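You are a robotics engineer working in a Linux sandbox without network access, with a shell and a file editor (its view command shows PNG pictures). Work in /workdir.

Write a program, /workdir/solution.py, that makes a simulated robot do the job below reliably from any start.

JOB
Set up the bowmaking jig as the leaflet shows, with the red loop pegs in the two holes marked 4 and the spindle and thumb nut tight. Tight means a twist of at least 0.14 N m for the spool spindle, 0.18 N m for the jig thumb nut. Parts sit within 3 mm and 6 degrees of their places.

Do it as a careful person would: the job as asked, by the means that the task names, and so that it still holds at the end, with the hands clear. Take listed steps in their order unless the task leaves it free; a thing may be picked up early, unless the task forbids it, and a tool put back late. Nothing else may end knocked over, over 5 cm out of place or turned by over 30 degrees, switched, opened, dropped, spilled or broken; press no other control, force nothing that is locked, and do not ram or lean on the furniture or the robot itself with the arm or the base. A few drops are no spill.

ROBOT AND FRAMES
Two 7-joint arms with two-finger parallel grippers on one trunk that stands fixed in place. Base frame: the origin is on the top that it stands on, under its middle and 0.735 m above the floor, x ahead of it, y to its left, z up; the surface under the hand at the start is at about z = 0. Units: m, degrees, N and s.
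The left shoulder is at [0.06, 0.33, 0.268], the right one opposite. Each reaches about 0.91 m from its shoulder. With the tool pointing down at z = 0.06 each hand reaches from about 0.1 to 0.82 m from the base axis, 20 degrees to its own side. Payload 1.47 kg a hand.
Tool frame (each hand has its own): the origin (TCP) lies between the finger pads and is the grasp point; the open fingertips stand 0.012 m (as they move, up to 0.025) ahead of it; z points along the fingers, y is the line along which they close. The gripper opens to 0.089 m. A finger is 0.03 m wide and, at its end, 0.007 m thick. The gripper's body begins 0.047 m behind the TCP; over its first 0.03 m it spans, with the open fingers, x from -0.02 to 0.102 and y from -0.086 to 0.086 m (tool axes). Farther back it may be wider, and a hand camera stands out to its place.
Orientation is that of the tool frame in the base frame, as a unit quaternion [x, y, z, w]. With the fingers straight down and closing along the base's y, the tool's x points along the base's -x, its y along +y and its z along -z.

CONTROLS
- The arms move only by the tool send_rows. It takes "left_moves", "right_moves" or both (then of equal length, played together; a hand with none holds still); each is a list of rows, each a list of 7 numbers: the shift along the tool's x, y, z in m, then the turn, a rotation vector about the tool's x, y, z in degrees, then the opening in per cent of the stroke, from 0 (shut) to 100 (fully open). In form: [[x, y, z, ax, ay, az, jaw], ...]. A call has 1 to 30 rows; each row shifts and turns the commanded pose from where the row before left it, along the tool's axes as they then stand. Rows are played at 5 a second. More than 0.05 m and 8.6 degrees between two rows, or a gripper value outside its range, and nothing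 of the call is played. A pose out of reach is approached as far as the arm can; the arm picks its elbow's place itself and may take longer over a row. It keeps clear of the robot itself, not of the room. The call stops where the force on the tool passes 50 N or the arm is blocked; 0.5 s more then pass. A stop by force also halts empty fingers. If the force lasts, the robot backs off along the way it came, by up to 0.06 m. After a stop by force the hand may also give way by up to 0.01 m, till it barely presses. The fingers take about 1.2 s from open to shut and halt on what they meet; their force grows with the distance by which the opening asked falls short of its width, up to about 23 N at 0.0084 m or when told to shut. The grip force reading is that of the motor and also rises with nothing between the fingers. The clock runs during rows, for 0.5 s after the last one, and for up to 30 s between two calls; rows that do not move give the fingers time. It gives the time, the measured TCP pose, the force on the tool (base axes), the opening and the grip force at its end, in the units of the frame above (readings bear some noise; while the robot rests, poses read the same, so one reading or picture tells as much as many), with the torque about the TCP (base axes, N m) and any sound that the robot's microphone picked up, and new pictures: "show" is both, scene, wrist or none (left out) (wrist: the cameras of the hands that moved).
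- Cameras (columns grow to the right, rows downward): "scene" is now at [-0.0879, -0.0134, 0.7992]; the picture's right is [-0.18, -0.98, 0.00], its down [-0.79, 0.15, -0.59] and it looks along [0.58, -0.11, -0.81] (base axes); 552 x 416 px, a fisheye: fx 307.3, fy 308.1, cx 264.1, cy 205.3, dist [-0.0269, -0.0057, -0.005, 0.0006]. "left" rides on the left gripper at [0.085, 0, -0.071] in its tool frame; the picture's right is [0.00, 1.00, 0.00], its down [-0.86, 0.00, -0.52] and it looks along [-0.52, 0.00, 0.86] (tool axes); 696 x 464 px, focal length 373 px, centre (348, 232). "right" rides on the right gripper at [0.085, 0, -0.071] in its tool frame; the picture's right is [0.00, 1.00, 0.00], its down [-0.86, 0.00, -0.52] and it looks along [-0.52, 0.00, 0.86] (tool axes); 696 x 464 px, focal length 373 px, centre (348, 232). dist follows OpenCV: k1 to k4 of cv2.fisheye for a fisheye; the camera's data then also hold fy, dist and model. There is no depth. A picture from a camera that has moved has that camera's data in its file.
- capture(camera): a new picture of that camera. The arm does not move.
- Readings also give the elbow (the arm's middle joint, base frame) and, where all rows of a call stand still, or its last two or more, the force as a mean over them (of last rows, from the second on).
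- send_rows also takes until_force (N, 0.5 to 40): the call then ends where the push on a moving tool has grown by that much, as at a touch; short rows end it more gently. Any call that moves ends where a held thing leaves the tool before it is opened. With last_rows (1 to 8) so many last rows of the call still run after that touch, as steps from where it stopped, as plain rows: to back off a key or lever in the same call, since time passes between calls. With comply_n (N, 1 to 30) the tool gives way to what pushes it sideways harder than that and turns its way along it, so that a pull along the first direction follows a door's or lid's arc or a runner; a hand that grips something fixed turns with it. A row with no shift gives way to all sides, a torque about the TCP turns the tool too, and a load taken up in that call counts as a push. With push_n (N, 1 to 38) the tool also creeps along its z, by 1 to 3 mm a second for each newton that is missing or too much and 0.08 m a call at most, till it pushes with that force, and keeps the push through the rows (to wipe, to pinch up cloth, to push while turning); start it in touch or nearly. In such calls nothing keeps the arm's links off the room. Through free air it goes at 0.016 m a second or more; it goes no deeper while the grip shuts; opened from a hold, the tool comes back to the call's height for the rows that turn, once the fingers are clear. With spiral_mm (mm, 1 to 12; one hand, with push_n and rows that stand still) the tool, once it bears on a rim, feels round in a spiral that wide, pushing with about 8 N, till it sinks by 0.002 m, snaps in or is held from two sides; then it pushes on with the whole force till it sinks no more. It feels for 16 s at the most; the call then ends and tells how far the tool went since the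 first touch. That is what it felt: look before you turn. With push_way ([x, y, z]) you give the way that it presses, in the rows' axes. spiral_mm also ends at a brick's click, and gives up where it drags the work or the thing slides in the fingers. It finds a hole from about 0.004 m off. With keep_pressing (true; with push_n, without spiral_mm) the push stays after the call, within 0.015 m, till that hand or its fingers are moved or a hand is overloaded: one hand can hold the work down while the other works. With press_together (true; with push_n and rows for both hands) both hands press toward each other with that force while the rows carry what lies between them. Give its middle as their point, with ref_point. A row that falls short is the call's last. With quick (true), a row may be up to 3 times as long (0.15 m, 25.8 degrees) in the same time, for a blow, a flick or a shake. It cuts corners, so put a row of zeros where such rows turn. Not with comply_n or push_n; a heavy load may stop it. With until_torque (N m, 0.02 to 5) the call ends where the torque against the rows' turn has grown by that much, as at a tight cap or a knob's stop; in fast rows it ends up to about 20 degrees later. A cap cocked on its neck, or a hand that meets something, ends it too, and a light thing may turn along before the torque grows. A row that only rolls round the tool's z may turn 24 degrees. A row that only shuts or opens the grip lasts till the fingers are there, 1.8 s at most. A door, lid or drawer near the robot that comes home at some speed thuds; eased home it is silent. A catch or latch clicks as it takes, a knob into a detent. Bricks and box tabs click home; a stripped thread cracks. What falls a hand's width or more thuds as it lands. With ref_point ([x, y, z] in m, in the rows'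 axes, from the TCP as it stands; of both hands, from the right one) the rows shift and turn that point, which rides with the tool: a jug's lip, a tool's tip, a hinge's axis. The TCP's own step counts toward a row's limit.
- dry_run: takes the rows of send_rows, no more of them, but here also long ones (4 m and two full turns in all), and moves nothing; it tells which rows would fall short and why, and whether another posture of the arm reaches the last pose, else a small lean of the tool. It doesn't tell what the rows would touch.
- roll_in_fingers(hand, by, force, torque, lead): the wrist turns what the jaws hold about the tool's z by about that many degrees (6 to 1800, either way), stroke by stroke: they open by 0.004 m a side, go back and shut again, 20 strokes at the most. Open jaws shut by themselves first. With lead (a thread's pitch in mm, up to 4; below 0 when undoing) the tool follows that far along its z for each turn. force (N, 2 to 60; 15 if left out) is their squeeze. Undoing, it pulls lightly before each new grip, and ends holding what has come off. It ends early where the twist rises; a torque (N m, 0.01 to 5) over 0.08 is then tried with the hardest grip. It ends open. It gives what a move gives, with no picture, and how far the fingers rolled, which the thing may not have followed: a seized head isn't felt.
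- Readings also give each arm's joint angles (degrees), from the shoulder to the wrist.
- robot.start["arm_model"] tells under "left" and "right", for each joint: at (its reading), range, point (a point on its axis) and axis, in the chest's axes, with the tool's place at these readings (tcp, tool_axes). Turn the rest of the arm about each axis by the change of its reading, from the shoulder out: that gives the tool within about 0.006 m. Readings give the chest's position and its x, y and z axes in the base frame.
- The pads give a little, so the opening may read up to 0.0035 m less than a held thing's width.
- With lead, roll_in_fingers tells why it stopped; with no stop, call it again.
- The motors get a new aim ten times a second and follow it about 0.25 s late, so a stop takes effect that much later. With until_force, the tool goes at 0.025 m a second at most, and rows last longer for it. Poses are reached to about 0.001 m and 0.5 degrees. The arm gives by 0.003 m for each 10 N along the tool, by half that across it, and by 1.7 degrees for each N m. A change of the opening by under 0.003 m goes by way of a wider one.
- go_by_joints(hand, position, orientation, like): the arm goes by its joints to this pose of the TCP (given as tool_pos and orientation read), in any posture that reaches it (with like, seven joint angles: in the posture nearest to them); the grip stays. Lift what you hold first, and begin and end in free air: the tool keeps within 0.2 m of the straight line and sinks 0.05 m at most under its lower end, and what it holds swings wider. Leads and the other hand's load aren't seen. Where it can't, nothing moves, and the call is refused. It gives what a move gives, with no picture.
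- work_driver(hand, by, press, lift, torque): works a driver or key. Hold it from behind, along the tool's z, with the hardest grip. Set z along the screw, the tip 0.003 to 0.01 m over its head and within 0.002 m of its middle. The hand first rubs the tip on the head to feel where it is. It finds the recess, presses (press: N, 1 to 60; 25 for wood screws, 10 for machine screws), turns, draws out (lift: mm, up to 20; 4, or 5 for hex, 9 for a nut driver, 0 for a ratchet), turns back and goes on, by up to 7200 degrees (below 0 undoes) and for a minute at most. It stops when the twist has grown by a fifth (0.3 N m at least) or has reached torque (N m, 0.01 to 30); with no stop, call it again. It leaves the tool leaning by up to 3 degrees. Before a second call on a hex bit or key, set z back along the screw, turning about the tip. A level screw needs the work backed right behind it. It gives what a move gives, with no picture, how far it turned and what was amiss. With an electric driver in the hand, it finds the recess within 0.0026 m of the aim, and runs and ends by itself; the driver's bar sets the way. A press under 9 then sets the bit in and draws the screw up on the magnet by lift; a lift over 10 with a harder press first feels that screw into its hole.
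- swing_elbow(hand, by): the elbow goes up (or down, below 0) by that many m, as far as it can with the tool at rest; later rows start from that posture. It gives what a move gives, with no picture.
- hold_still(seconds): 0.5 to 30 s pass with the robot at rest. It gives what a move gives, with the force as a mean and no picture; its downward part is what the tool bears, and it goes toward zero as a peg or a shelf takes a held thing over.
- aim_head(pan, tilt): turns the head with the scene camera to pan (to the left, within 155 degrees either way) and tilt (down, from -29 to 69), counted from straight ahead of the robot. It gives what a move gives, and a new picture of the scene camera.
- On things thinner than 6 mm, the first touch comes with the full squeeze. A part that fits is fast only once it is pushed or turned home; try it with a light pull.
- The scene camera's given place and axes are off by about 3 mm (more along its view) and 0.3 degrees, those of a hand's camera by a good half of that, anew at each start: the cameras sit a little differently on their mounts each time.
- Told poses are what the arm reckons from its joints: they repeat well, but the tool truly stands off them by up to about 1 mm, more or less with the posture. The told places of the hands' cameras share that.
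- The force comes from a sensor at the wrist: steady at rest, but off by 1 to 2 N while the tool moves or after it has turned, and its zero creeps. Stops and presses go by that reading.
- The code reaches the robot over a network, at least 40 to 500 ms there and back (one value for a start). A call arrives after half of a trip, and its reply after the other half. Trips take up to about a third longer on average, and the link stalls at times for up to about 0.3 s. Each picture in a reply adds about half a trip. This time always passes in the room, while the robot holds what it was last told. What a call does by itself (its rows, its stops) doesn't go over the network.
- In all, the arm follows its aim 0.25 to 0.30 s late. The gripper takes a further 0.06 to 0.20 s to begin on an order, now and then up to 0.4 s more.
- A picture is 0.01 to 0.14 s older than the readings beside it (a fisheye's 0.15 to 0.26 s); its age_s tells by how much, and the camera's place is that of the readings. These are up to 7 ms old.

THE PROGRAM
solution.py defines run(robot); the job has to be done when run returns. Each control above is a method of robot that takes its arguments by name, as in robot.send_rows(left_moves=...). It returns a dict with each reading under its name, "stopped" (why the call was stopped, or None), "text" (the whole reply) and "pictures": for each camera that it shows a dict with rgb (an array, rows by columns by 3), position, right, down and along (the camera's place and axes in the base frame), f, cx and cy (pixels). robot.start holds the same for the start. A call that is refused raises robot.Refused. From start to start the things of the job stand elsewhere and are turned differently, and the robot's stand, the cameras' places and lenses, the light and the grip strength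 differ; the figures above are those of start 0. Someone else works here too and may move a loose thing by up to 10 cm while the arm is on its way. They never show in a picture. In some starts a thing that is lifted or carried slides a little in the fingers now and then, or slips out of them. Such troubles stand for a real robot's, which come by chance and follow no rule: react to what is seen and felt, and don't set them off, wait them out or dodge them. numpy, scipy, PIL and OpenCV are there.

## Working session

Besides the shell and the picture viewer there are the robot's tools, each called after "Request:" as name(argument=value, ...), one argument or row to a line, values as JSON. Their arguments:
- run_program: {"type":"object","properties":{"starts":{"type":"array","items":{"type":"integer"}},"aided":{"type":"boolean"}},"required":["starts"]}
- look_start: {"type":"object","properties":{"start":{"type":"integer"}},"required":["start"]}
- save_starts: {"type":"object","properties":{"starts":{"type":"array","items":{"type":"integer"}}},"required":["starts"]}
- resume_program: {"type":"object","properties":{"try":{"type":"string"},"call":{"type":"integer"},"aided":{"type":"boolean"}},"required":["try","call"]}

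Start 0 reads:
time: 0.0
left_tool_pos: [0.4499, 0.2264, 0.2555]
left_orientation: [0.001, 1.0, -0.001, 0.001]
left_wrist_force: [0.0, 0.0, 0.0]
left_torque: [0.0, 0.0, 0.0]
left_gripper_width: 0.0889
left_grip_force: 0.1
left_joint angles: [79.6, -26.8, -55.8, 125.8, -23.2, 71.5, -145.5]
left_elbow: [0.084, 0.4421, 0.5432]
right_tool_pos: [0.4278, -0.1758, 0.3021]
right_orientation: [0.0, 1.0, 0.0, 0.0]
right_wrist_force: [0.0, 0.0, 0.0]
right_torque: [0.0, 0.0, 0.0]
right_gripper_width: 0.0889
right_grip_force: 0.1
right_joint angles: [82.1, -25.8, -49.0, 120.1, -19.6, 78.3, -139.8]
right_elbow: [0.0862, -0.431, 0.5471]
chest position: [-0.0003, -0.0001, 0.2678]
chest axes: [[1.0, -0.0002, 0.0], [0.0002, 1.0, 0.0], [0.0, 0.0, 1.0]]
head pan, tilt: [-10.5, 53.8]
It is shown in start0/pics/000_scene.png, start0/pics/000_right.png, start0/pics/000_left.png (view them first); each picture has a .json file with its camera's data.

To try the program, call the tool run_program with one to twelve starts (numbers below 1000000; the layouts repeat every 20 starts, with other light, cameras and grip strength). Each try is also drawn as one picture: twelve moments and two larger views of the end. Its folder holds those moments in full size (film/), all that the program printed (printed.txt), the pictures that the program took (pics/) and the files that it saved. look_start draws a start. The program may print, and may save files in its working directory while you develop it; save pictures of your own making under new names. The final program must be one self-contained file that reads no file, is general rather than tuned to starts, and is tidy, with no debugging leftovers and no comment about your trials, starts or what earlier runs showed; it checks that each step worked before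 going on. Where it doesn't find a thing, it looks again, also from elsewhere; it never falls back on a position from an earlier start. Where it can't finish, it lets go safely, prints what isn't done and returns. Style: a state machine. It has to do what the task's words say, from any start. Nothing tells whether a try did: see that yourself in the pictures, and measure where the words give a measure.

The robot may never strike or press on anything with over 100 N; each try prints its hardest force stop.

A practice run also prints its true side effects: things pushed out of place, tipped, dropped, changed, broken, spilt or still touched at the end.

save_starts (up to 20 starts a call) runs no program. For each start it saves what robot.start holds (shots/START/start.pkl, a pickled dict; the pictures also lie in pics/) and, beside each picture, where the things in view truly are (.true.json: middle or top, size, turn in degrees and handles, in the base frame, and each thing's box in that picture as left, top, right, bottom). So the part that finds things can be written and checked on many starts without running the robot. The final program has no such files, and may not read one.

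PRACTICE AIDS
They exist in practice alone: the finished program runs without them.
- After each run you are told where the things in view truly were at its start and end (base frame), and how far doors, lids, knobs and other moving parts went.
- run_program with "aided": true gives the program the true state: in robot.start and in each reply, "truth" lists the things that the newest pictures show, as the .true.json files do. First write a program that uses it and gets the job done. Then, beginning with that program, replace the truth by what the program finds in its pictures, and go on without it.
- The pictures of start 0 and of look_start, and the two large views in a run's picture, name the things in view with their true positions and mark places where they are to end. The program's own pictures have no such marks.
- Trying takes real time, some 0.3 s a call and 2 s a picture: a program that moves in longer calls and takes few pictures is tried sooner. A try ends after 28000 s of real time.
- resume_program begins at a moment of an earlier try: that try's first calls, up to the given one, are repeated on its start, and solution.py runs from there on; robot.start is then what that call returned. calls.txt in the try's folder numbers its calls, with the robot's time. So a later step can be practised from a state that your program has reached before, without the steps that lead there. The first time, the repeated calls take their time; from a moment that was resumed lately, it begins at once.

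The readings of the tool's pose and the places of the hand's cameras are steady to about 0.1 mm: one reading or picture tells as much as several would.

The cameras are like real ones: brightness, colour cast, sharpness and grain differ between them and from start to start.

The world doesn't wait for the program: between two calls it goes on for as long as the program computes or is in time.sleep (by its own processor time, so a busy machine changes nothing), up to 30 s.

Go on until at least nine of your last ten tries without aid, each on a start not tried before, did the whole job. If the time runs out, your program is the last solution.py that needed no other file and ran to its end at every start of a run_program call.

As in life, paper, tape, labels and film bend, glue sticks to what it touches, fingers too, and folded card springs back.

```bash
cd /workdir; ls -laR . | head -50; cat start0/pics/*.json; nproc; free -g; python3 -V; pip list 2>/dev/null
```

```text
.:
total 16
drwxr-xr-x  4 agent agent 4096 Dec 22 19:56 .
drwxr-xr-x 22 root  root  4096 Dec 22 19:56 ..
drwxr-xr-x  2 agent agent 4096 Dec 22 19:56 pics
drwxr-xr-x  3 agent agent 4096 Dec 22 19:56 start0

./pics:
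total 8
drwxr-xr-x 2 agent agent 4096 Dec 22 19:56 .
drwxr-xr-x 4 agent agent 4096 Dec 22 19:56 ..

./start0:
total 12
drwxr-xr-x 3 agent agent 4096 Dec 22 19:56 .
drwxr-xr-x 4 agent agent 4096 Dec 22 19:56 ..
drwxr-xr-x 2 agent agent 4096 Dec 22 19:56 pics

./start0/pics:
total 1004
drwxr-xr-x 2 agent agent   4096 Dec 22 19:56 .
drwxr-xr-x 3 agent agent   4096 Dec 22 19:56 ..
-rw-r--r-- 1 agent agent    193 Jan  1  1970 000_left.json
-rw-r--r-- 1 agent agent 343771 Jan  1  1970 000_left.png
-rw-r--r-- 1 agent agent    195 Jan  1  1970 000_right.json
-rw-r--r-- 1 agent agent 366645 Jan  1  1970 000_right.png
-rw-r--r-- 1 agent agent    278 Jan  1  1970 000_scene.json
-rw-r--r-- 1 agent agent 293649 Jan  1  1970 000_scene.png
{"position": [0.3653, 0.2271, 0.326], "right": [0.002, 1.0, -0.0012], "down": [0.855, -0.0012, 0.5186], "along": [0.5186, -0.0021, -0.855], "f": 373.3, "cx": 348.0, "cy": 232.0, "age_s": 0.034}{"position": [0.3436, -0.1758, 0.3723], "right": [0.0003, 1.0, -0.0008], "down": [0.8553, 0.0003, 0.518], "along": [0.518, -0.0009, -0.8553], "f": 373.3, "cx": 348.0, "cy": 232.0, "age_s": 0.026}{"position": [-0.0879, -0.0134, 0.7992], "right": [-0.1823, -0.9833, 0.0], "down": [-0.7933, 0.1471, -0.5907], "along": [0.5808, -0.1077, -0.8069], "f": 307.3, "cx": 264.1, "cy": 205.3, "fy": 308.1, "dist": [-0.0269, -0.0057, -0.005, 0.0006], "model": "fisheye", "age_s": 0.208}2
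               total        used        free      shared  buff/cache   available
Mem:               3           0           3           0           0           3
Swap:              0           0           0
Python 3.13.15
```

View /workdir/start0/pics/000_scene.png

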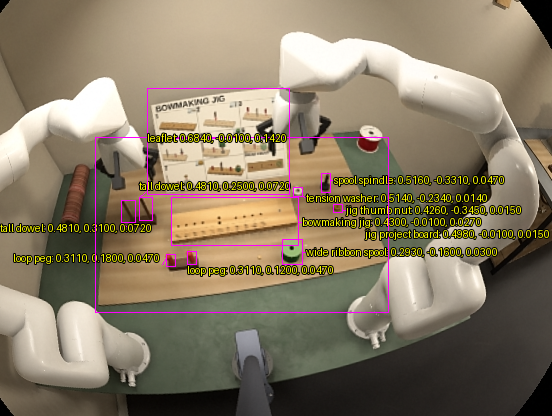

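View /workdir/start0/pics/000_right.png

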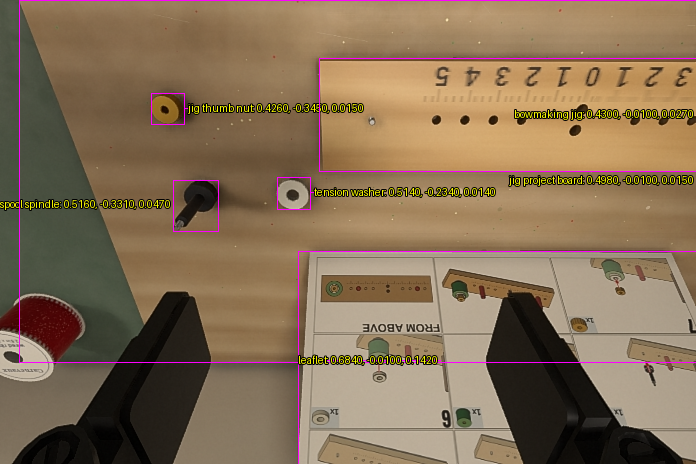

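View /workdir/start0/pics/000_left.png

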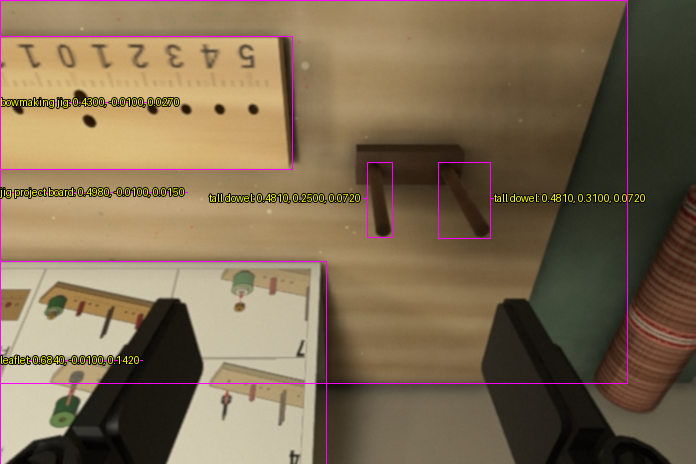

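Request:
save_starts(
  starts=[0,1,2,3,4,5,6,7,8,9,10,11,12,13,14,15,16,17,18,19],
)

```text
shots/0: start.pkl, pics/000_scene.true.json, pics/000_right.true.json, pics/000_left.true.json
shots/1: start.pkl, pics/000_scene.true.json, pics/000_right.true.json, pics/000_left.true.json
shots/2: start.pkl, pics/000_scene.true.json, pics/000_right.true.json, pics/000_left.true.json
shots/3: start.pkl, pics/000_scene.true.json, pics/000_right.true.json, pics/000_left.true.json
shots/4: start.pkl, pics/000_scene.true.json, pics/000_right.true.json, pics/000_left.true.json
shots/5: start.pkl, pics/000_scene.true.json, pics/000_right.true.json, pics/000_left.true.json
shots/6: start.pkl, pics/000_scene.true.json, pics/000_right.true.json, pics/000_left.true.json
shots/7: start.pkl, pics/000_scene.true.json, pics/000_right.true.json, pics/000_left.true.json
shots/8: start.pkl, pics/000_scene.true.json, pics/000_right.true.json, pics/000_left.true.json
shots/9: start.pkl, pics/000_scene.true.json, pics/000_right.true.json, pics/000_left.true.json
shots/10: start.pkl, pics/000_scene.true.json, pics/000_right.true.json, pics/000_left.true.json
shots/11: start.pkl, pics/000_scene.true.json, pics/000_right.true.json, pics/000_left.true.json
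shots/12: start.pkl, pics/000_scene.true.json, pics/000_right.true.json, pics/000_left.true.json
shots/13: start.pkl, pics/000_scene.true.json, pics/000_right.true.json, pics/000_left.true.json
shots/14: start.pkl, pics/000_scene.true.json, pics/000_right.true.json, pics/000_left.true.json
shots/15: start.pkl, pics/000_scene.true.json, pics/000_right.true.json, pics/000_left.true.json
shots/16: start.pkl, pics/000_scene.true.json, pics/000_right.true.json, pics/000_left.true.json
shots/17: start.pkl, pics/000_scene.true.json, pics/000_right.true.json, pics/000_left.true.json
shots/18: start.pkl, pics/000_scene.true.json, pics/000_right.true.json, pics/000_left.true.json
shots/19: start.pkl, pics/000_scene.true.json, pics/000_right.true.json, pics/000_left.true.json
```

```bash
cd /workdir; python3 -c "
import numpy, scipy, cv2, PIL
print(numpy.__version__, scipy.__version__, cv2.__version__, PIL.__version__)"; ls -R shots | head -30; cat shots/0/pics/*.true.json
```

```text
2.3.5 1.16.1 4.12.0 12.3.0
shots:
0
1
10
11
12
13
14
15
16
17
18
19
2
3
4
5
6
7
8
9

shots/0:
pics
start.pkl

shots/0/pics:
000_left.json
000_left.png
000_left.true.json
{"time_s": 0.0, "things": [{"name": "tall dowel", "centre": [0.481, 0.31, 0.072], "size": [0.01, 0.01, 0.12], "yaw": -90.0, "tilt": 0, "foot_top_z": [0.012, 0.132], "box": [438, 162, 490, 238]}, {"name": "tall dowel", "centre": [0.481, 0.25, 0.072], "size": [0.01, 0.01, 0.12], "yaw": -90.0, "tilt": 0, "foot_top_z": [0.012, 0.132], "box": [367, 162, 392, 237]}, {"name": "loop peg", "centre": [0.311, 0.18, 0.047], "size": [0.016, 0.016, 0.066], "yaw": -90.0, "tilt": 0, "foot_top_z": [0.014, 0.08]}, {"name": "loop peg", "centre": [0.311, 0.12, 0.047], "size": [0.016, 0.016, 0.066], "yaw": -90.0, "tilt": 0, "foot_top_z": [0.014, 0.08]},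 {"name": "wide ribbon spool", "centre": [0.293, -0.16, 0.03], "size": [0.056, 0.056, 0.042], "yaw": -1.0, "tilt": 0, "foot_top_z": [0.009, 0.051]}, {"name": "tension washer", "centre": [0.514, -0.234, 0.014], "size": [0.034, 0.032, 0.009], "yaw": -163.0, "tilt": 0, "foot_top_z": [0.009, 0.018]}, {"name": "spool spindle", "centre": [0.516, -0.331, 0.047], "size": [0.032, 0.032, 0.075], "yaw": 6.0, "tilt": 0, "foot_top_z": [0.009, 0.084]}, {"name": "jig thumb nut", "centre": [0.426, -0.345, 0.015], "size": [0.026, 0.025, 0.012], "yaw": 78.0, "tilt": 0, "foot_top_z": [0.009, 0.021]}, {"name": "bowmaking jig", "centre": [0.43, -0.01, 0.027], "size": [0.38, 0.096, 0.036], "yaw": -90.0, "tilt": 0, "foot_top_z": [0.009, 0.045], "box": [0, 36, 292, 169]}, {"name": "jig project board", "centre": [0.498, -0.01, 0.015], "size": [0.88, 0.575, 0.03], "yaw": -90.0, "tilt": 0, "foot_top_z": [0.0, 0.03], "box": [0, 0, 627, 383]}, {"name": "leaflet", "centre": [0.684, -0.01, 0.142], "size": [0.42, 0.193, 0.265], "yaw": -90.0, "tilt": 0, "foot_top_z": [0.009, 0.274], "box": [0, 261, 326, 464]}]}{"time_s": 0.0, "things": [{"name": "tall dowel", "centre": [0.481, 0.31, 0.072], "size": [0.01, 0.01, 0.12], "yaw": -90.0, "tilt": 0, "foot_top_z": [0.012, 0.132]}, {"name": "tall dowel", "centre": [0.481, 0.25, 0.072], "size": [0.01, 0.01, 0.12], "yaw": -90.0, "tilt": 0, "foot_top_z": [0.012, 0.132]}, {"name": "loop peg", "centre": [0.311, 0.18, 0.047], "size": [0.016, 0.016, 0.066], "yaw": -90.0, "tilt": 0, "foot_top_z": [0.014, 0.08]}, {"name": "loop peg", "centre": [0.311, 0.12, 0.047], "size": [0.016, 0.016, 0.066], "yaw": -90.0, "tilt": 0, "foot_top_z": [0.014, 0.08]}, {"name": "wide ribbon spool", "centre": [0.293, -0.16, 0.03], "size": [0.056, 0.056, 0.042], "yaw": -1.0, "tilt": 0, "foot_top_z":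 [0.009, 0.051]}, {"name": "tension washer", "centre": [0.514, -0.234, 0.014], "size": [0.034, 0.032, 0.009], "yaw": -163.0, "tilt": 0, "foot_top_z": [0.009, 0.018], "box": [277, 177, 310, 209]}, {"name": "spool spindle", "centre": [0.516, -0.331, 0.047], "size": [0.032, 0.032, 0.075], "yaw": 6.0, "tilt": 0, "foot_top_z": [0.009, 0.084], "box": [173, 180, 218, 231]}, {"name": "jig thumb nut", "centre": [0.426, -0.345, 0.015], "size": [0.026, 0.025, 0.012], "yaw": 78.0, "tilt": 0, "foot_top_z": [0.009, 0.021], "box": [151, 93, 184, 124]}, {"name": "bowmaking jig", "centre": [0.43, -0.01, 0.027], "size": [0.38, 0.096, 0.036], "yaw": -90.0, "tilt": 0, "foot_top_z": [0.009, 0.045], "box": [319, 58, 696, 171]}, {"name": "jig project board", "centre": [0.498, -0.01, 0.015], "size": [0.88, 0.575, 0.03], "yaw": -90.0, "tilt": 0, "foot_top_z": [0.0, 0.03], "box": [19, 0, 696, 362]}, {"name": "leaflet", "centre": [0.684, -0.01, 0.142], "size": [0.42, 0.193, 0.265], "yaw": -90.0, "tilt": 0, "foot_top_z": [0.009, 0.274], "box": [298, 251, 696, 464]}]}{"time_s": 0.0, "things": [{"name": "tall dowel", "centre": [0.481, 0.31, 0.072], "size": [0.01, 0.01, 0.12], "yaw": -90.0, "tilt": 0, "foot_top_z": [0.012, 0.132], "box": [121, 200, 135, 222]}, {"name": "tall dowel", "centre": [0.481, 0.25, 0.072], "size": [0.01, 0.01, 0.12], "yaw": -90.0, "tilt": 0, "foot_top_z": [0.012, 0.132], "box": [139, 197, 152, 220]}, {"name": "loop peg", "centre": [0.311, 0.18, 0.047], "size": [0.016, 0.016, 0.066], "yaw": -90.0, "tilt": 0, "foot_top_z": [0.014, 0.08], "box": [166, 254, 175, 266]}, {"name": "loop peg", "centre": [0.311, 0.12, 0.047], "size": [0.016, 0.016, 0.066], "yaw": -90.0, "tilt": 0, "foot_top_z": [0.014, 0.08], "box": [187, 251, 196, 264]}, {"name": "wide ribbon spool", "centre": [0.293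, -0.16, 0.03], "size": [0.056, 0.056, 0.042], "yaw": -1.0, "tilt": 0, "foot_top_z": [0.009, 0.051], "box": [282, 239, 302, 264]}, {"name": "tension washer", "centre": [0.514, -0.234, 0.014], "size": [0.034, 0.032, 0.009], "yaw": -163.0, "tilt": 0, "foot_top_z": [0.009, 0.018], "box": [293, 187, 302, 196]}, {"name": "spool spindle", "centre": [0.516, -0.331, 0.047], "size": [0.032, 0.032, 0.075], "yaw": 6.0, "tilt": 0, "foot_top_z": [0.009, 0.084], "box": [321, 173, 330, 192]}, {"name": "jig thumb nut", "centre": [0.426, -0.345, 0.015], "size": [0.026, 0.025, 0.012], "yaw": 78.0, "tilt": 0, "foot_top_z": [0.009, 0.021], "box": [333, 204, 342, 212]}, {"name": "bowmaking jig", "centre": [0.43, -0.01, 0.027], "size": [0.38, 0.096, 0.036], "yaw": -90.0, "tilt": 0, "foot_top_z": [0.009, 0.045], "box": [171, 197, 298, 245]}, {"name": "jig project board", "centre": [0.498, -0.01, 0.015], "size": [0.88, 0.575, 0.03], "yaw": -90.0, "tilt": 0, "foot_top_z": [0.0, 0.03], "box": [95, 137, 388, 312]}, {"name": "leaflet", "centre": [0.684, -0.01, 0.142], "size": [0.42, 0.193, 0.265], "yaw": -90.0, "tilt": 0, "foot_top_z": [0.009, 0.274], "box": [147, 88, 289, 194]}]}
```

```bash
cd /workdir; cat > /tmp/a.py <<'E'
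import json,pickle
for s in range(20):
    d=json.load(open(f'shots/{s}/pics/000_scene.true.json'))
    print(s)
    for t in d['things']:
        print('   ',t['name'],t['centre'],t['size'],t['yaw'],t['tilt'],t['foot_top_z'], {k:v for k,v in t.items() if k not in('name','centre','size','yaw','tilt','foot_top_z','box')} or '')
E
python3 /tmp/a.py | head -80; python3 -c "
import pickle
d=pickle.load(open('shots/0/start.pkl','rb'))
for k,v in d.items():
    if k!='pictures': print(k,v)
    else: print({c:{a:b for a,b in p.items() if a!='rgb'} for c,p in v.items()})
"
python3 - <<'E'
from PIL import Image
W=Image.new('RGB',(552*4,416*3))
for i in range(12):
    W.paste(Image.open(f'/workdir/shots/{i}/pics/000_scene.png'),(552*(i%4),416*(i//4)))
W.save('/tmp/m.png')
W=Image.new('RGB',(552*4,416*2))
for i in range(8):
    W.paste(Image.open(f'/workdir/shots/{i+12}/pics/000_scene.png'),(552*(i%4),416*(i//4)))
W.save('/tmp/m2.png')
E
```

```text
0
    tall dowel [0.481, 0.31, 0.072] [0.01, 0.01, 0.12] -90.0 0 [0.012, 0.132] 
    tall dowel [0.481, 0.25, 0.072] [0.01, 0.01, 0.12] -90.0 0 [0.012, 0.132] 
    loop peg [0.311, 0.18, 0.047] [0.016, 0.016, 0.066] -90.0 0 [0.014, 0.08] 
    loop peg [0.311, 0.12, 0.047] [0.016, 0.016, 0.066] -90.0 0 [0.014, 0.08] 
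    wide ribbon spool [0.293, -0.16, 0.03] [0.056, 0.056, 0.042] -1.0 0 [0.009, 0.051] 
    tension washer [0.514, -0.234, 0.014] [0.034, 0.032, 0.009] -163.0 0 [0.009, 0.018] 
    spool spindle [0.516, -0.331, 0.047] [0.032, 0.032, 0.075] 6.0 0 [0.009, 0.084] 
    jig thumb nut [0.426, -0.345, 0.015] [0.026, 0.025, 0.012] 78.0 0 [0.009, 0.021] 
    bowmaking jig [0.43, -0.01, 0.027] [0.38, 0.096, 0.036] -90.0 0 [0.009, 0.045] 
    jig project board [0.498, -0.01, 0.015] [0.88, 0.575, 0.03] -90.0 0 [0.0, 0.03] 
    leaflet [0.684, -0.01, 0.142] [0.42, 0.193, 0.265] -90.0 0 [0.009, 0.274] 
1
    tall dowel [0.43, 0.26, 0.072] [0.01, 0.01, 0.12] -90.0 0 [0.012, 0.132] 
    tall dowel [0.43, 0.2, 0.072] [0.01, 0.01, 0.12] -90.0 0 [0.012, 0.132] 
    loop peg [0.26, 0.13, 0.047] [0.016, 0.016, 0.066] -90.0 0 [0.014, 0.08] 
    loop peg [0.26, 0.07, 0.047] [0.016, 0.016, 0.066] -90.0 0 [0.014, 0.08] 
    wide ribbon spool [0.32, -0.438, 0.03] [0.056, 0.056, 0.042] 85.0 0 [0.009, 0.051] 
    tension washer [0.173, -0.292, 0.014] [0.034, 0.032, 0.009] 25.0 0 [0.009, 0.018] 
    spool spindle [0.504, -0.048, 0.047] [0.032, 0.032, 0.075] -169.0 0 [0.009, 0.084] 
    jig thumb nut [0.265, -0.281, 0.015] [0.026, 0.025, 0.012] 61.0 0 [0.009, 0.021] 
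    bowmaking jig [0.38, -0.06, 0.027] [0.38, 0.096, 0.036] -90.0 0 [0.009, 0.045] 
    leaflet [0.634, -0.06, 0.142] [0.42, 0.193, 0.265] -90.0 0 [0.009, 0.274] 
    jig project board [0.448, -0.06, 0.015] [0.88, 0.575, 0.03] -90.0 0 [0.0, 0.03] 
2
    tall dowel [0.481, 0.21, 0.072] [0.01, 0.01, 0.12] -90.0 0 [0.012, 0.132] 
    tall dowel [0.481, 0.15, 0.072] [0.01, 0.01, 0.12] -90.0 0 [0.012, 0.132] 
    loop peg [0.311, 0.08, 0.047] [0.016, 0.016, 0.066] -90.0 0 [0.014, 0.08] 
    loop peg [0.311, 0.02, 0.047] [0.016, 0.016, 0.066] -90.0 0 [0.014, 0.08] 
    wide ribbon spool [0.299, -0.38, 0.03] [0.056, 0.056, 0.042] 144.0 0 [0.009, 0.051] 
    tension washer [0.539, -0.109, 0.014] [0.034, 0.032, 0.009] 58.0 0 [0.009, 0.018] 
    spool spindle [0.258, -0.223, 0.047] [0.032, 0.032, 0.075] 87.0 0 [0.009, 0.084] 
    jig thumb nut [0.266, -0.023, 0.015] [0.026, 0.025, 0.012] 135.0 0 [0.009, 0.021] 
    bowmaking jig [0.43, -0.11, 0.027] [0.38, 0.096, 0.036] -90.0 0 [0.009, 0.045] 
    leaflet [0.684, -0.11, 0.142] [0.42, 0.193, 0.265] -90.0 0 [0.009, 0.274] 
    jig project board [0.498, -0.11, 0.015] [0.88, 0.575, 0.03] -90.0 0 [0.0, 0.03] 
3
    tall dowel [0.481, 0.36, 0.072] [0.01, 0.01, 0.12] -90.0 0 [0.012, 0.132] 
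    tall dowel [0.481, 0.3, 0.072] [0.01, 0.01, 0.12] -90.0 0 [0.012, 0.132] 
    loop peg [0.311, 0.23, 0.047] [0.016, 0.016, 0.066] -90.0 0 [0.014, 0.08] 
    loop peg [0.311, 0.17, 0.047] [0.016, 0.016, 0.066] -90.0 0 [0.014, 0.08] 
    wide ribbon spool [0.399, -0.216, 0.03] [0.056, 0.056, 0.042] -14.0 0 [0.009, 0.051] 
    tension washer [0.278, -0.277, 0.014] [0.034, 0.032, 0.009] 101.0 0 [0.009, 0.018] 
    spool spindle [0.544, -0.021, 0.047] [0.032, 0.032, 0.075] -56.0 0 [0.009, 0.084] 
    jig thumb nut [0.352, -0.051, 0.015] [0.026, 0.025, 0.012] -171.0 0 [0.009, 0.021] 
    bowmaking jig [0.431, 0.04, 0.027] [0.38, 0.096, 0.036] -90.0 0 [0.009, 0.045] 
    jig project board [0.498, 0.04, 0.015] [0.88, 0.575, 0.03] -90.0 0 [0.0, 0.03] 
    leaflet [0.684, 0.04, 0.142] [0.42, 0.193, 0.265] -90.0 0 [0.009, 0.274] 
4
    tall dowel [0.431, 0.26, 0.072] [0.01, 0.01, 0.12] -90.0 0 [0.012, 0.132] 
    tall dowel [0.431, 0.2, 0.072] [0.01, 0.01, 0.12] -90.0 0 [0.012, 0.132] 
    loop peg [0.261, 0.13, 0.047] [0.016, 0.016, 0.066] -90.0 0 [0.014, 0.08] 
    loop peg [0.261, 0.07, 0.047] [0.016, 0.016, 0.066] -90.0 0 [0.014, 0.08] 
    wide ribbon spool [0.39, -0.449, 0.03] [0.056, 0.056, 0.042] -141.0 0 [0.009, 0.051] 
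    tension washer [0.153, -0.192, 0.011] [0.034, 0.032, 0.009] -28.0 24 [-0.002, 0.024] 
    spool spindle [0.198, -0.25, 0.047] [0.032, 0.032, 0.075] 75.0 0 [0.009, 0.084] 
    jig thumb nut [0.202, -0.325, 0.015] [0.026, 0.025, 0.012] 141.0 0 [0.009, 0.021] 
    bowmaking jig [0.38, -0.06, 0.027] [0.38, 0.096, 0.036] -90.0 0 [0.009, 0.045] 
    jig project board [0.448, -0.06, 0.015] [0.88, 0.575, 0.03] -90.0 0 [0.0, 0.03] 
    leaflet [0.634, -0.06, 0.142] [0.42, 0.193, 0.265] -90.0 0 [0.009, 0.274] 
5
    tall dowel [0.431, 0.36, 0.072] [0.01, 0.01, 0.12] -90.0 0 [0.012, 0.132] 
    tall dowel [0.431, 0.3, 0.072] [0.01, 0.01, 0.12] -90.0 0 [0.012, 0.132] 
    loop peg [0.261, 0.23, 0.047] [0.016, 0.016, 0.066] -90.0 0 [0.014, 0.08] 
    loop peg [0.261, 0.17, 0.047] [0.016, 0.016, 0.066] -90.0 0 [0.014, 0.08] 
    wide ribbon spool [0.148, -0.134, 0.027] [0.056, 0.056, 0.042] -116.0 14 [-0.002, 0.057] 
    tension washer [0.381, -0.217, 0.014] [0.034, 0.032, 0.009] -8.0 0 [0.009, 0.018] 
    spool spindle [0.361, -0.298, 0.047] [0.032, 0.032, 0.075] -51.0 0 [0.009, 0.084] 
    jig thumb nut [0.274, 0.028, 0.015] [0.026, 0.025, 0.012] 52.0 0 [0.009, 0.021] 
    bowmaking jig [0.381, 0.04, 0.027] [0.38, 0.096, 0.036] -90.0 0 [0.009, 0.045] 
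    leaflet [0.634, 0.04, 0.142] [0.42, 0.193, 0.265] -90.0 0 [0.009, 0.274] 
    jig project board [0.448, 0.04, 0.015] [0.88, 0.575, 0.03] -90.0 0 [0.0, 0.03] 
6
    tall dowel [0.431, 0.31, 0.072] [0.01, 0.01, 0.12] -90.0 0 [0.012, 0.132] 
    tall dowel [0.431, 0.25, 0.072] [0.01, 0.01, 0.12] -90.0 0 [0.012, 0.132] 
    loop peg [0.261, 0.18, 0.047] [0.016, 0.016, 0.066] -90.0 0 [0.014, 0.08] 
    loop peg [0.261, 0.12, 0.047] [0.016, 0.016, 0.066] -90.0 0 [0.014, 0.08] 
    wide ribbon spool [0.355, -0.275, 0.03] [0.056, 0.056, 0.042] 166.0 0 [0.009, 0.051] 
    tension washer [0.265, 0.232, 0.014] [0.034, 0.032, 0.009] 6.0 0 [0.009, 0.018] 
    spool spindle [0.088, -0.182, 0.011] [0.032, 0.032, 0.075] -138.0 101 [-0.015, 0.036] 
stopped None
text time: 0.0
left_tool_pos: [0.4499, 0.2264, 0.2555]
left_orientation: [0.001, 1.0, -0.001, 0.001]
left_wrist_force: [0.0, 0.0, 0.0]
left_torque: [0.0, 0.0, 0.0]
left_gripper_width: 0.0889
left_grip_force: 0.1
left_joint angles: [79.6, -26.8, -55.8, 125.8, -23.2, 71.5, -145.5]
left_elbow: [0.084, 0.4421, 0.5432]
right_tool_pos: [0.4278, -0.1758, 0.3021]
right_orientation: [0.0, 1.0, 0.0, 0.0]
right_wrist_force: [0.0, 0.0, 0.0]
right_torque: [0.0, 0.0, 0.0]
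right_gripper_width: 0.0889
right_grip_force: 0.1
right_joint angles: [82.1, -25.8, -49.0, 120.1, -19.6, 78.3, -139.8]
right_elbow: [0.0862, -0.431, 0.5471]
chest position: [-0.0003, -0.0001, 0.2678]
chest axes: [[1.0, -0.0002, 0.0], [0.0002, 1.0, 0.0], [0.0, 0.0, 1.0]]
head pan, tilt: [-10.5, 53.8]
time 0.0
left_tool_pos [0.4499, 0.2264, 0.2555]
left_orientation [0.001, 1.0, -0.001, 0.001]
left_wrist_force [0.0, 0.0, 0.0]
left_torque [0.0, 0.0, 0.0]
left_gripper_width 0.0889
left_grip_force 0.1
left_joint angles [79.6, -26.8, -55.8, 125.8, -23.2, 71.5, -145.5]
left_elbow [0.084, 0.4421, 0.5432]
right_tool_pos [0.4278, -0.1758, 0.3021]
right_orientation [0.0, 1.0, 0.0, 0.0]
right_wrist_force [0.0, 0.0, 0.0]
right_torque [0.0, 0.0, 0.0]
right_gripper_width 0.0889
right_grip_force 0.1
right_joint angles [82.1, -25.8, -49.0, 120.1, -19.6, 78.3, -139.8]
right_elbow [0.0862, -0.431, 0.5471]
chest position [-0.0003, -0.0001, 0.2678]
chest axes [[1.0, -0.0002, 0.0], [0.0002, 1.0, 0.0], [0.0, 0.0, 1.0]]
head pan, tilt [-10.5, 53.8]
{'scene': {'position': array([-0.0879, -0.0134,  0.7992]), 'right': array([-0.1823, -0.9833,  0.    ]), 'down': array([-0.7933,  0.1471, -0.5907]), 'along': array([ 0.5808, -0.1077, -0.8069]), 'f': 307.3, 'cx': 264.1, 'cy': 205.3, 'fy': 308.1, 'dist': array([-0.0269, -0.0057, -0.005 ,  0.0006]), 'model': 'fisheye', 'age_s': 0.208}, 'right': {'position': array([ 0.3436, -0.1758,  0.3723]), 'right': array([ 3.e-04,  1.e+00, -8.e-04]), 'down': array([8.553e-01, 3.000e-04, 5.180e-01]), 'along': array([ 0.518 , -0.0009, -0.8553]), 'f': 373.3, 'cx': 348.0, 'cy': 232.0, 'age_s': 0.026}, 'left': {'position': array([0.3653, 0.2271, 0.326 ]), 'right': array([ 0.002 ,  1.    , -0.0012]), 'down': array([ 0.855 , -0.0012,  0.5186]), 'along': array([ 0.5186, -0.0021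, -0.855 ]), 'f': 373.3, 'cx': 348.0, 'cy': 232.0, 'age_s': 0.034}}
arm_model {'left': {'at': [79.62, -26.84, -55.82, 125.76, -23.17, 71.53, -145.51], 'range': [[-175.0, 175.0], [-116.0, 118.0], [-175.0, 175.0], [-3.0, 181.0], [-175.0, 175.0], [-95.0, 178.0], [-175.0, 175.0]], 'point': [[0.06, 0.33, 0.0], [0.06, 0.33, 0.0], [0.0362, 0.4601, 0.2615], [0.0836, 0.4421, 0.2748], [0.387, 0.2699, 0.2343], [0.387, 0.2699, 0.2343], [0.4497, 0.2267, 0.1374]], 'axis': [[0.0, 0.0, -1.0], [0.9836, 0.1802, 0.0], [0.0813, -0.4441, -0.8923], [0.4196, 0.8273, -0.3735], [-0.7812, 0.5387, 0.3156], [0.5676, 0.8233, -0.0002], [-0.001, 0.001, 1.0]], 'slides': [False, False, False, False, False, False, False], 'tcp': [0.4498, 0.2265, -0.0124], 'tool_axes': [[-1.0, 0.0016, -0.001], [0.0016, 1.0, -0.001], [0.001, -0.001, -1.0]]}, 'right': {'at': [82.07, -25.84, -48.96, 120.06, -19.65, 78.3, -139.75], 'range': [[-175.0, 175.0], [-116.0, 118.0], [-175.0, 175.0], [-3.0, 181.0], [-175.0, 175.0], [-95.0, 178.0], [-175.0, 175.0]], 'point': [[0.06, -0.33, 0.0], [0.06, -0.33, 0.0], [0.0424, -0.4565, 0.2637], [0.0859, -0.4312, 0.2788], [0.3699, -0.2248, 0.2807], [0.3699, -0.2248, 0.2807], [0.428, -0.1757, 0.1837]], 'axis': [[0.0, 0.0, 1.0], [-0.9904, 0.138, 0.0], [-0.0602, -0.4317, 0.9], [-0.5567, 0.7629, 0.3288], [0.7473, 0.6327, -0.203], [-0.6463, 0.7631, -0.0005], [0.0002, -0.0005, -1.0]], 'slides': [False, False, False, False, False, False, False], 'tcp': [0.428, -0.1758, 0.0339], 'tool_axes': [[-1.0, -0.0003, -0.0002], [-0.0003, 1.0, -0.0005], [0.0002, -0.0005, -1.0]]}}Traceback (most recent call last):
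  File "/tmp/a.py", line 6, in <module>
    print('   ',t['name'],t['centre'],t['size'],t['yaw'],t['tilt'],t['foot_top_z'], {k:v for k,v in t.items() if k not in('name','centre','size','yaw','tilt','foot_top_z','box')} or '')
    ~~~~~^^^^^^^^^^^^^^^^^^^^^^^^^^^^^^^^^^^^^^^^^^^^^^^^^^^^^^^^^^^^^^^^^^^^^^^^^^^^^^^^^^^^^^^^^^^^^^^^^^^^^^^^^^^^^^^^^^^^^^^^^^^^^^^^^^^^^^^^^^^^^^^^^^^^^^^^^^^^^^^^^^^^^^^^^^^^^^^^
BrokenPipeError: [Errno 32] Broken pipe
```

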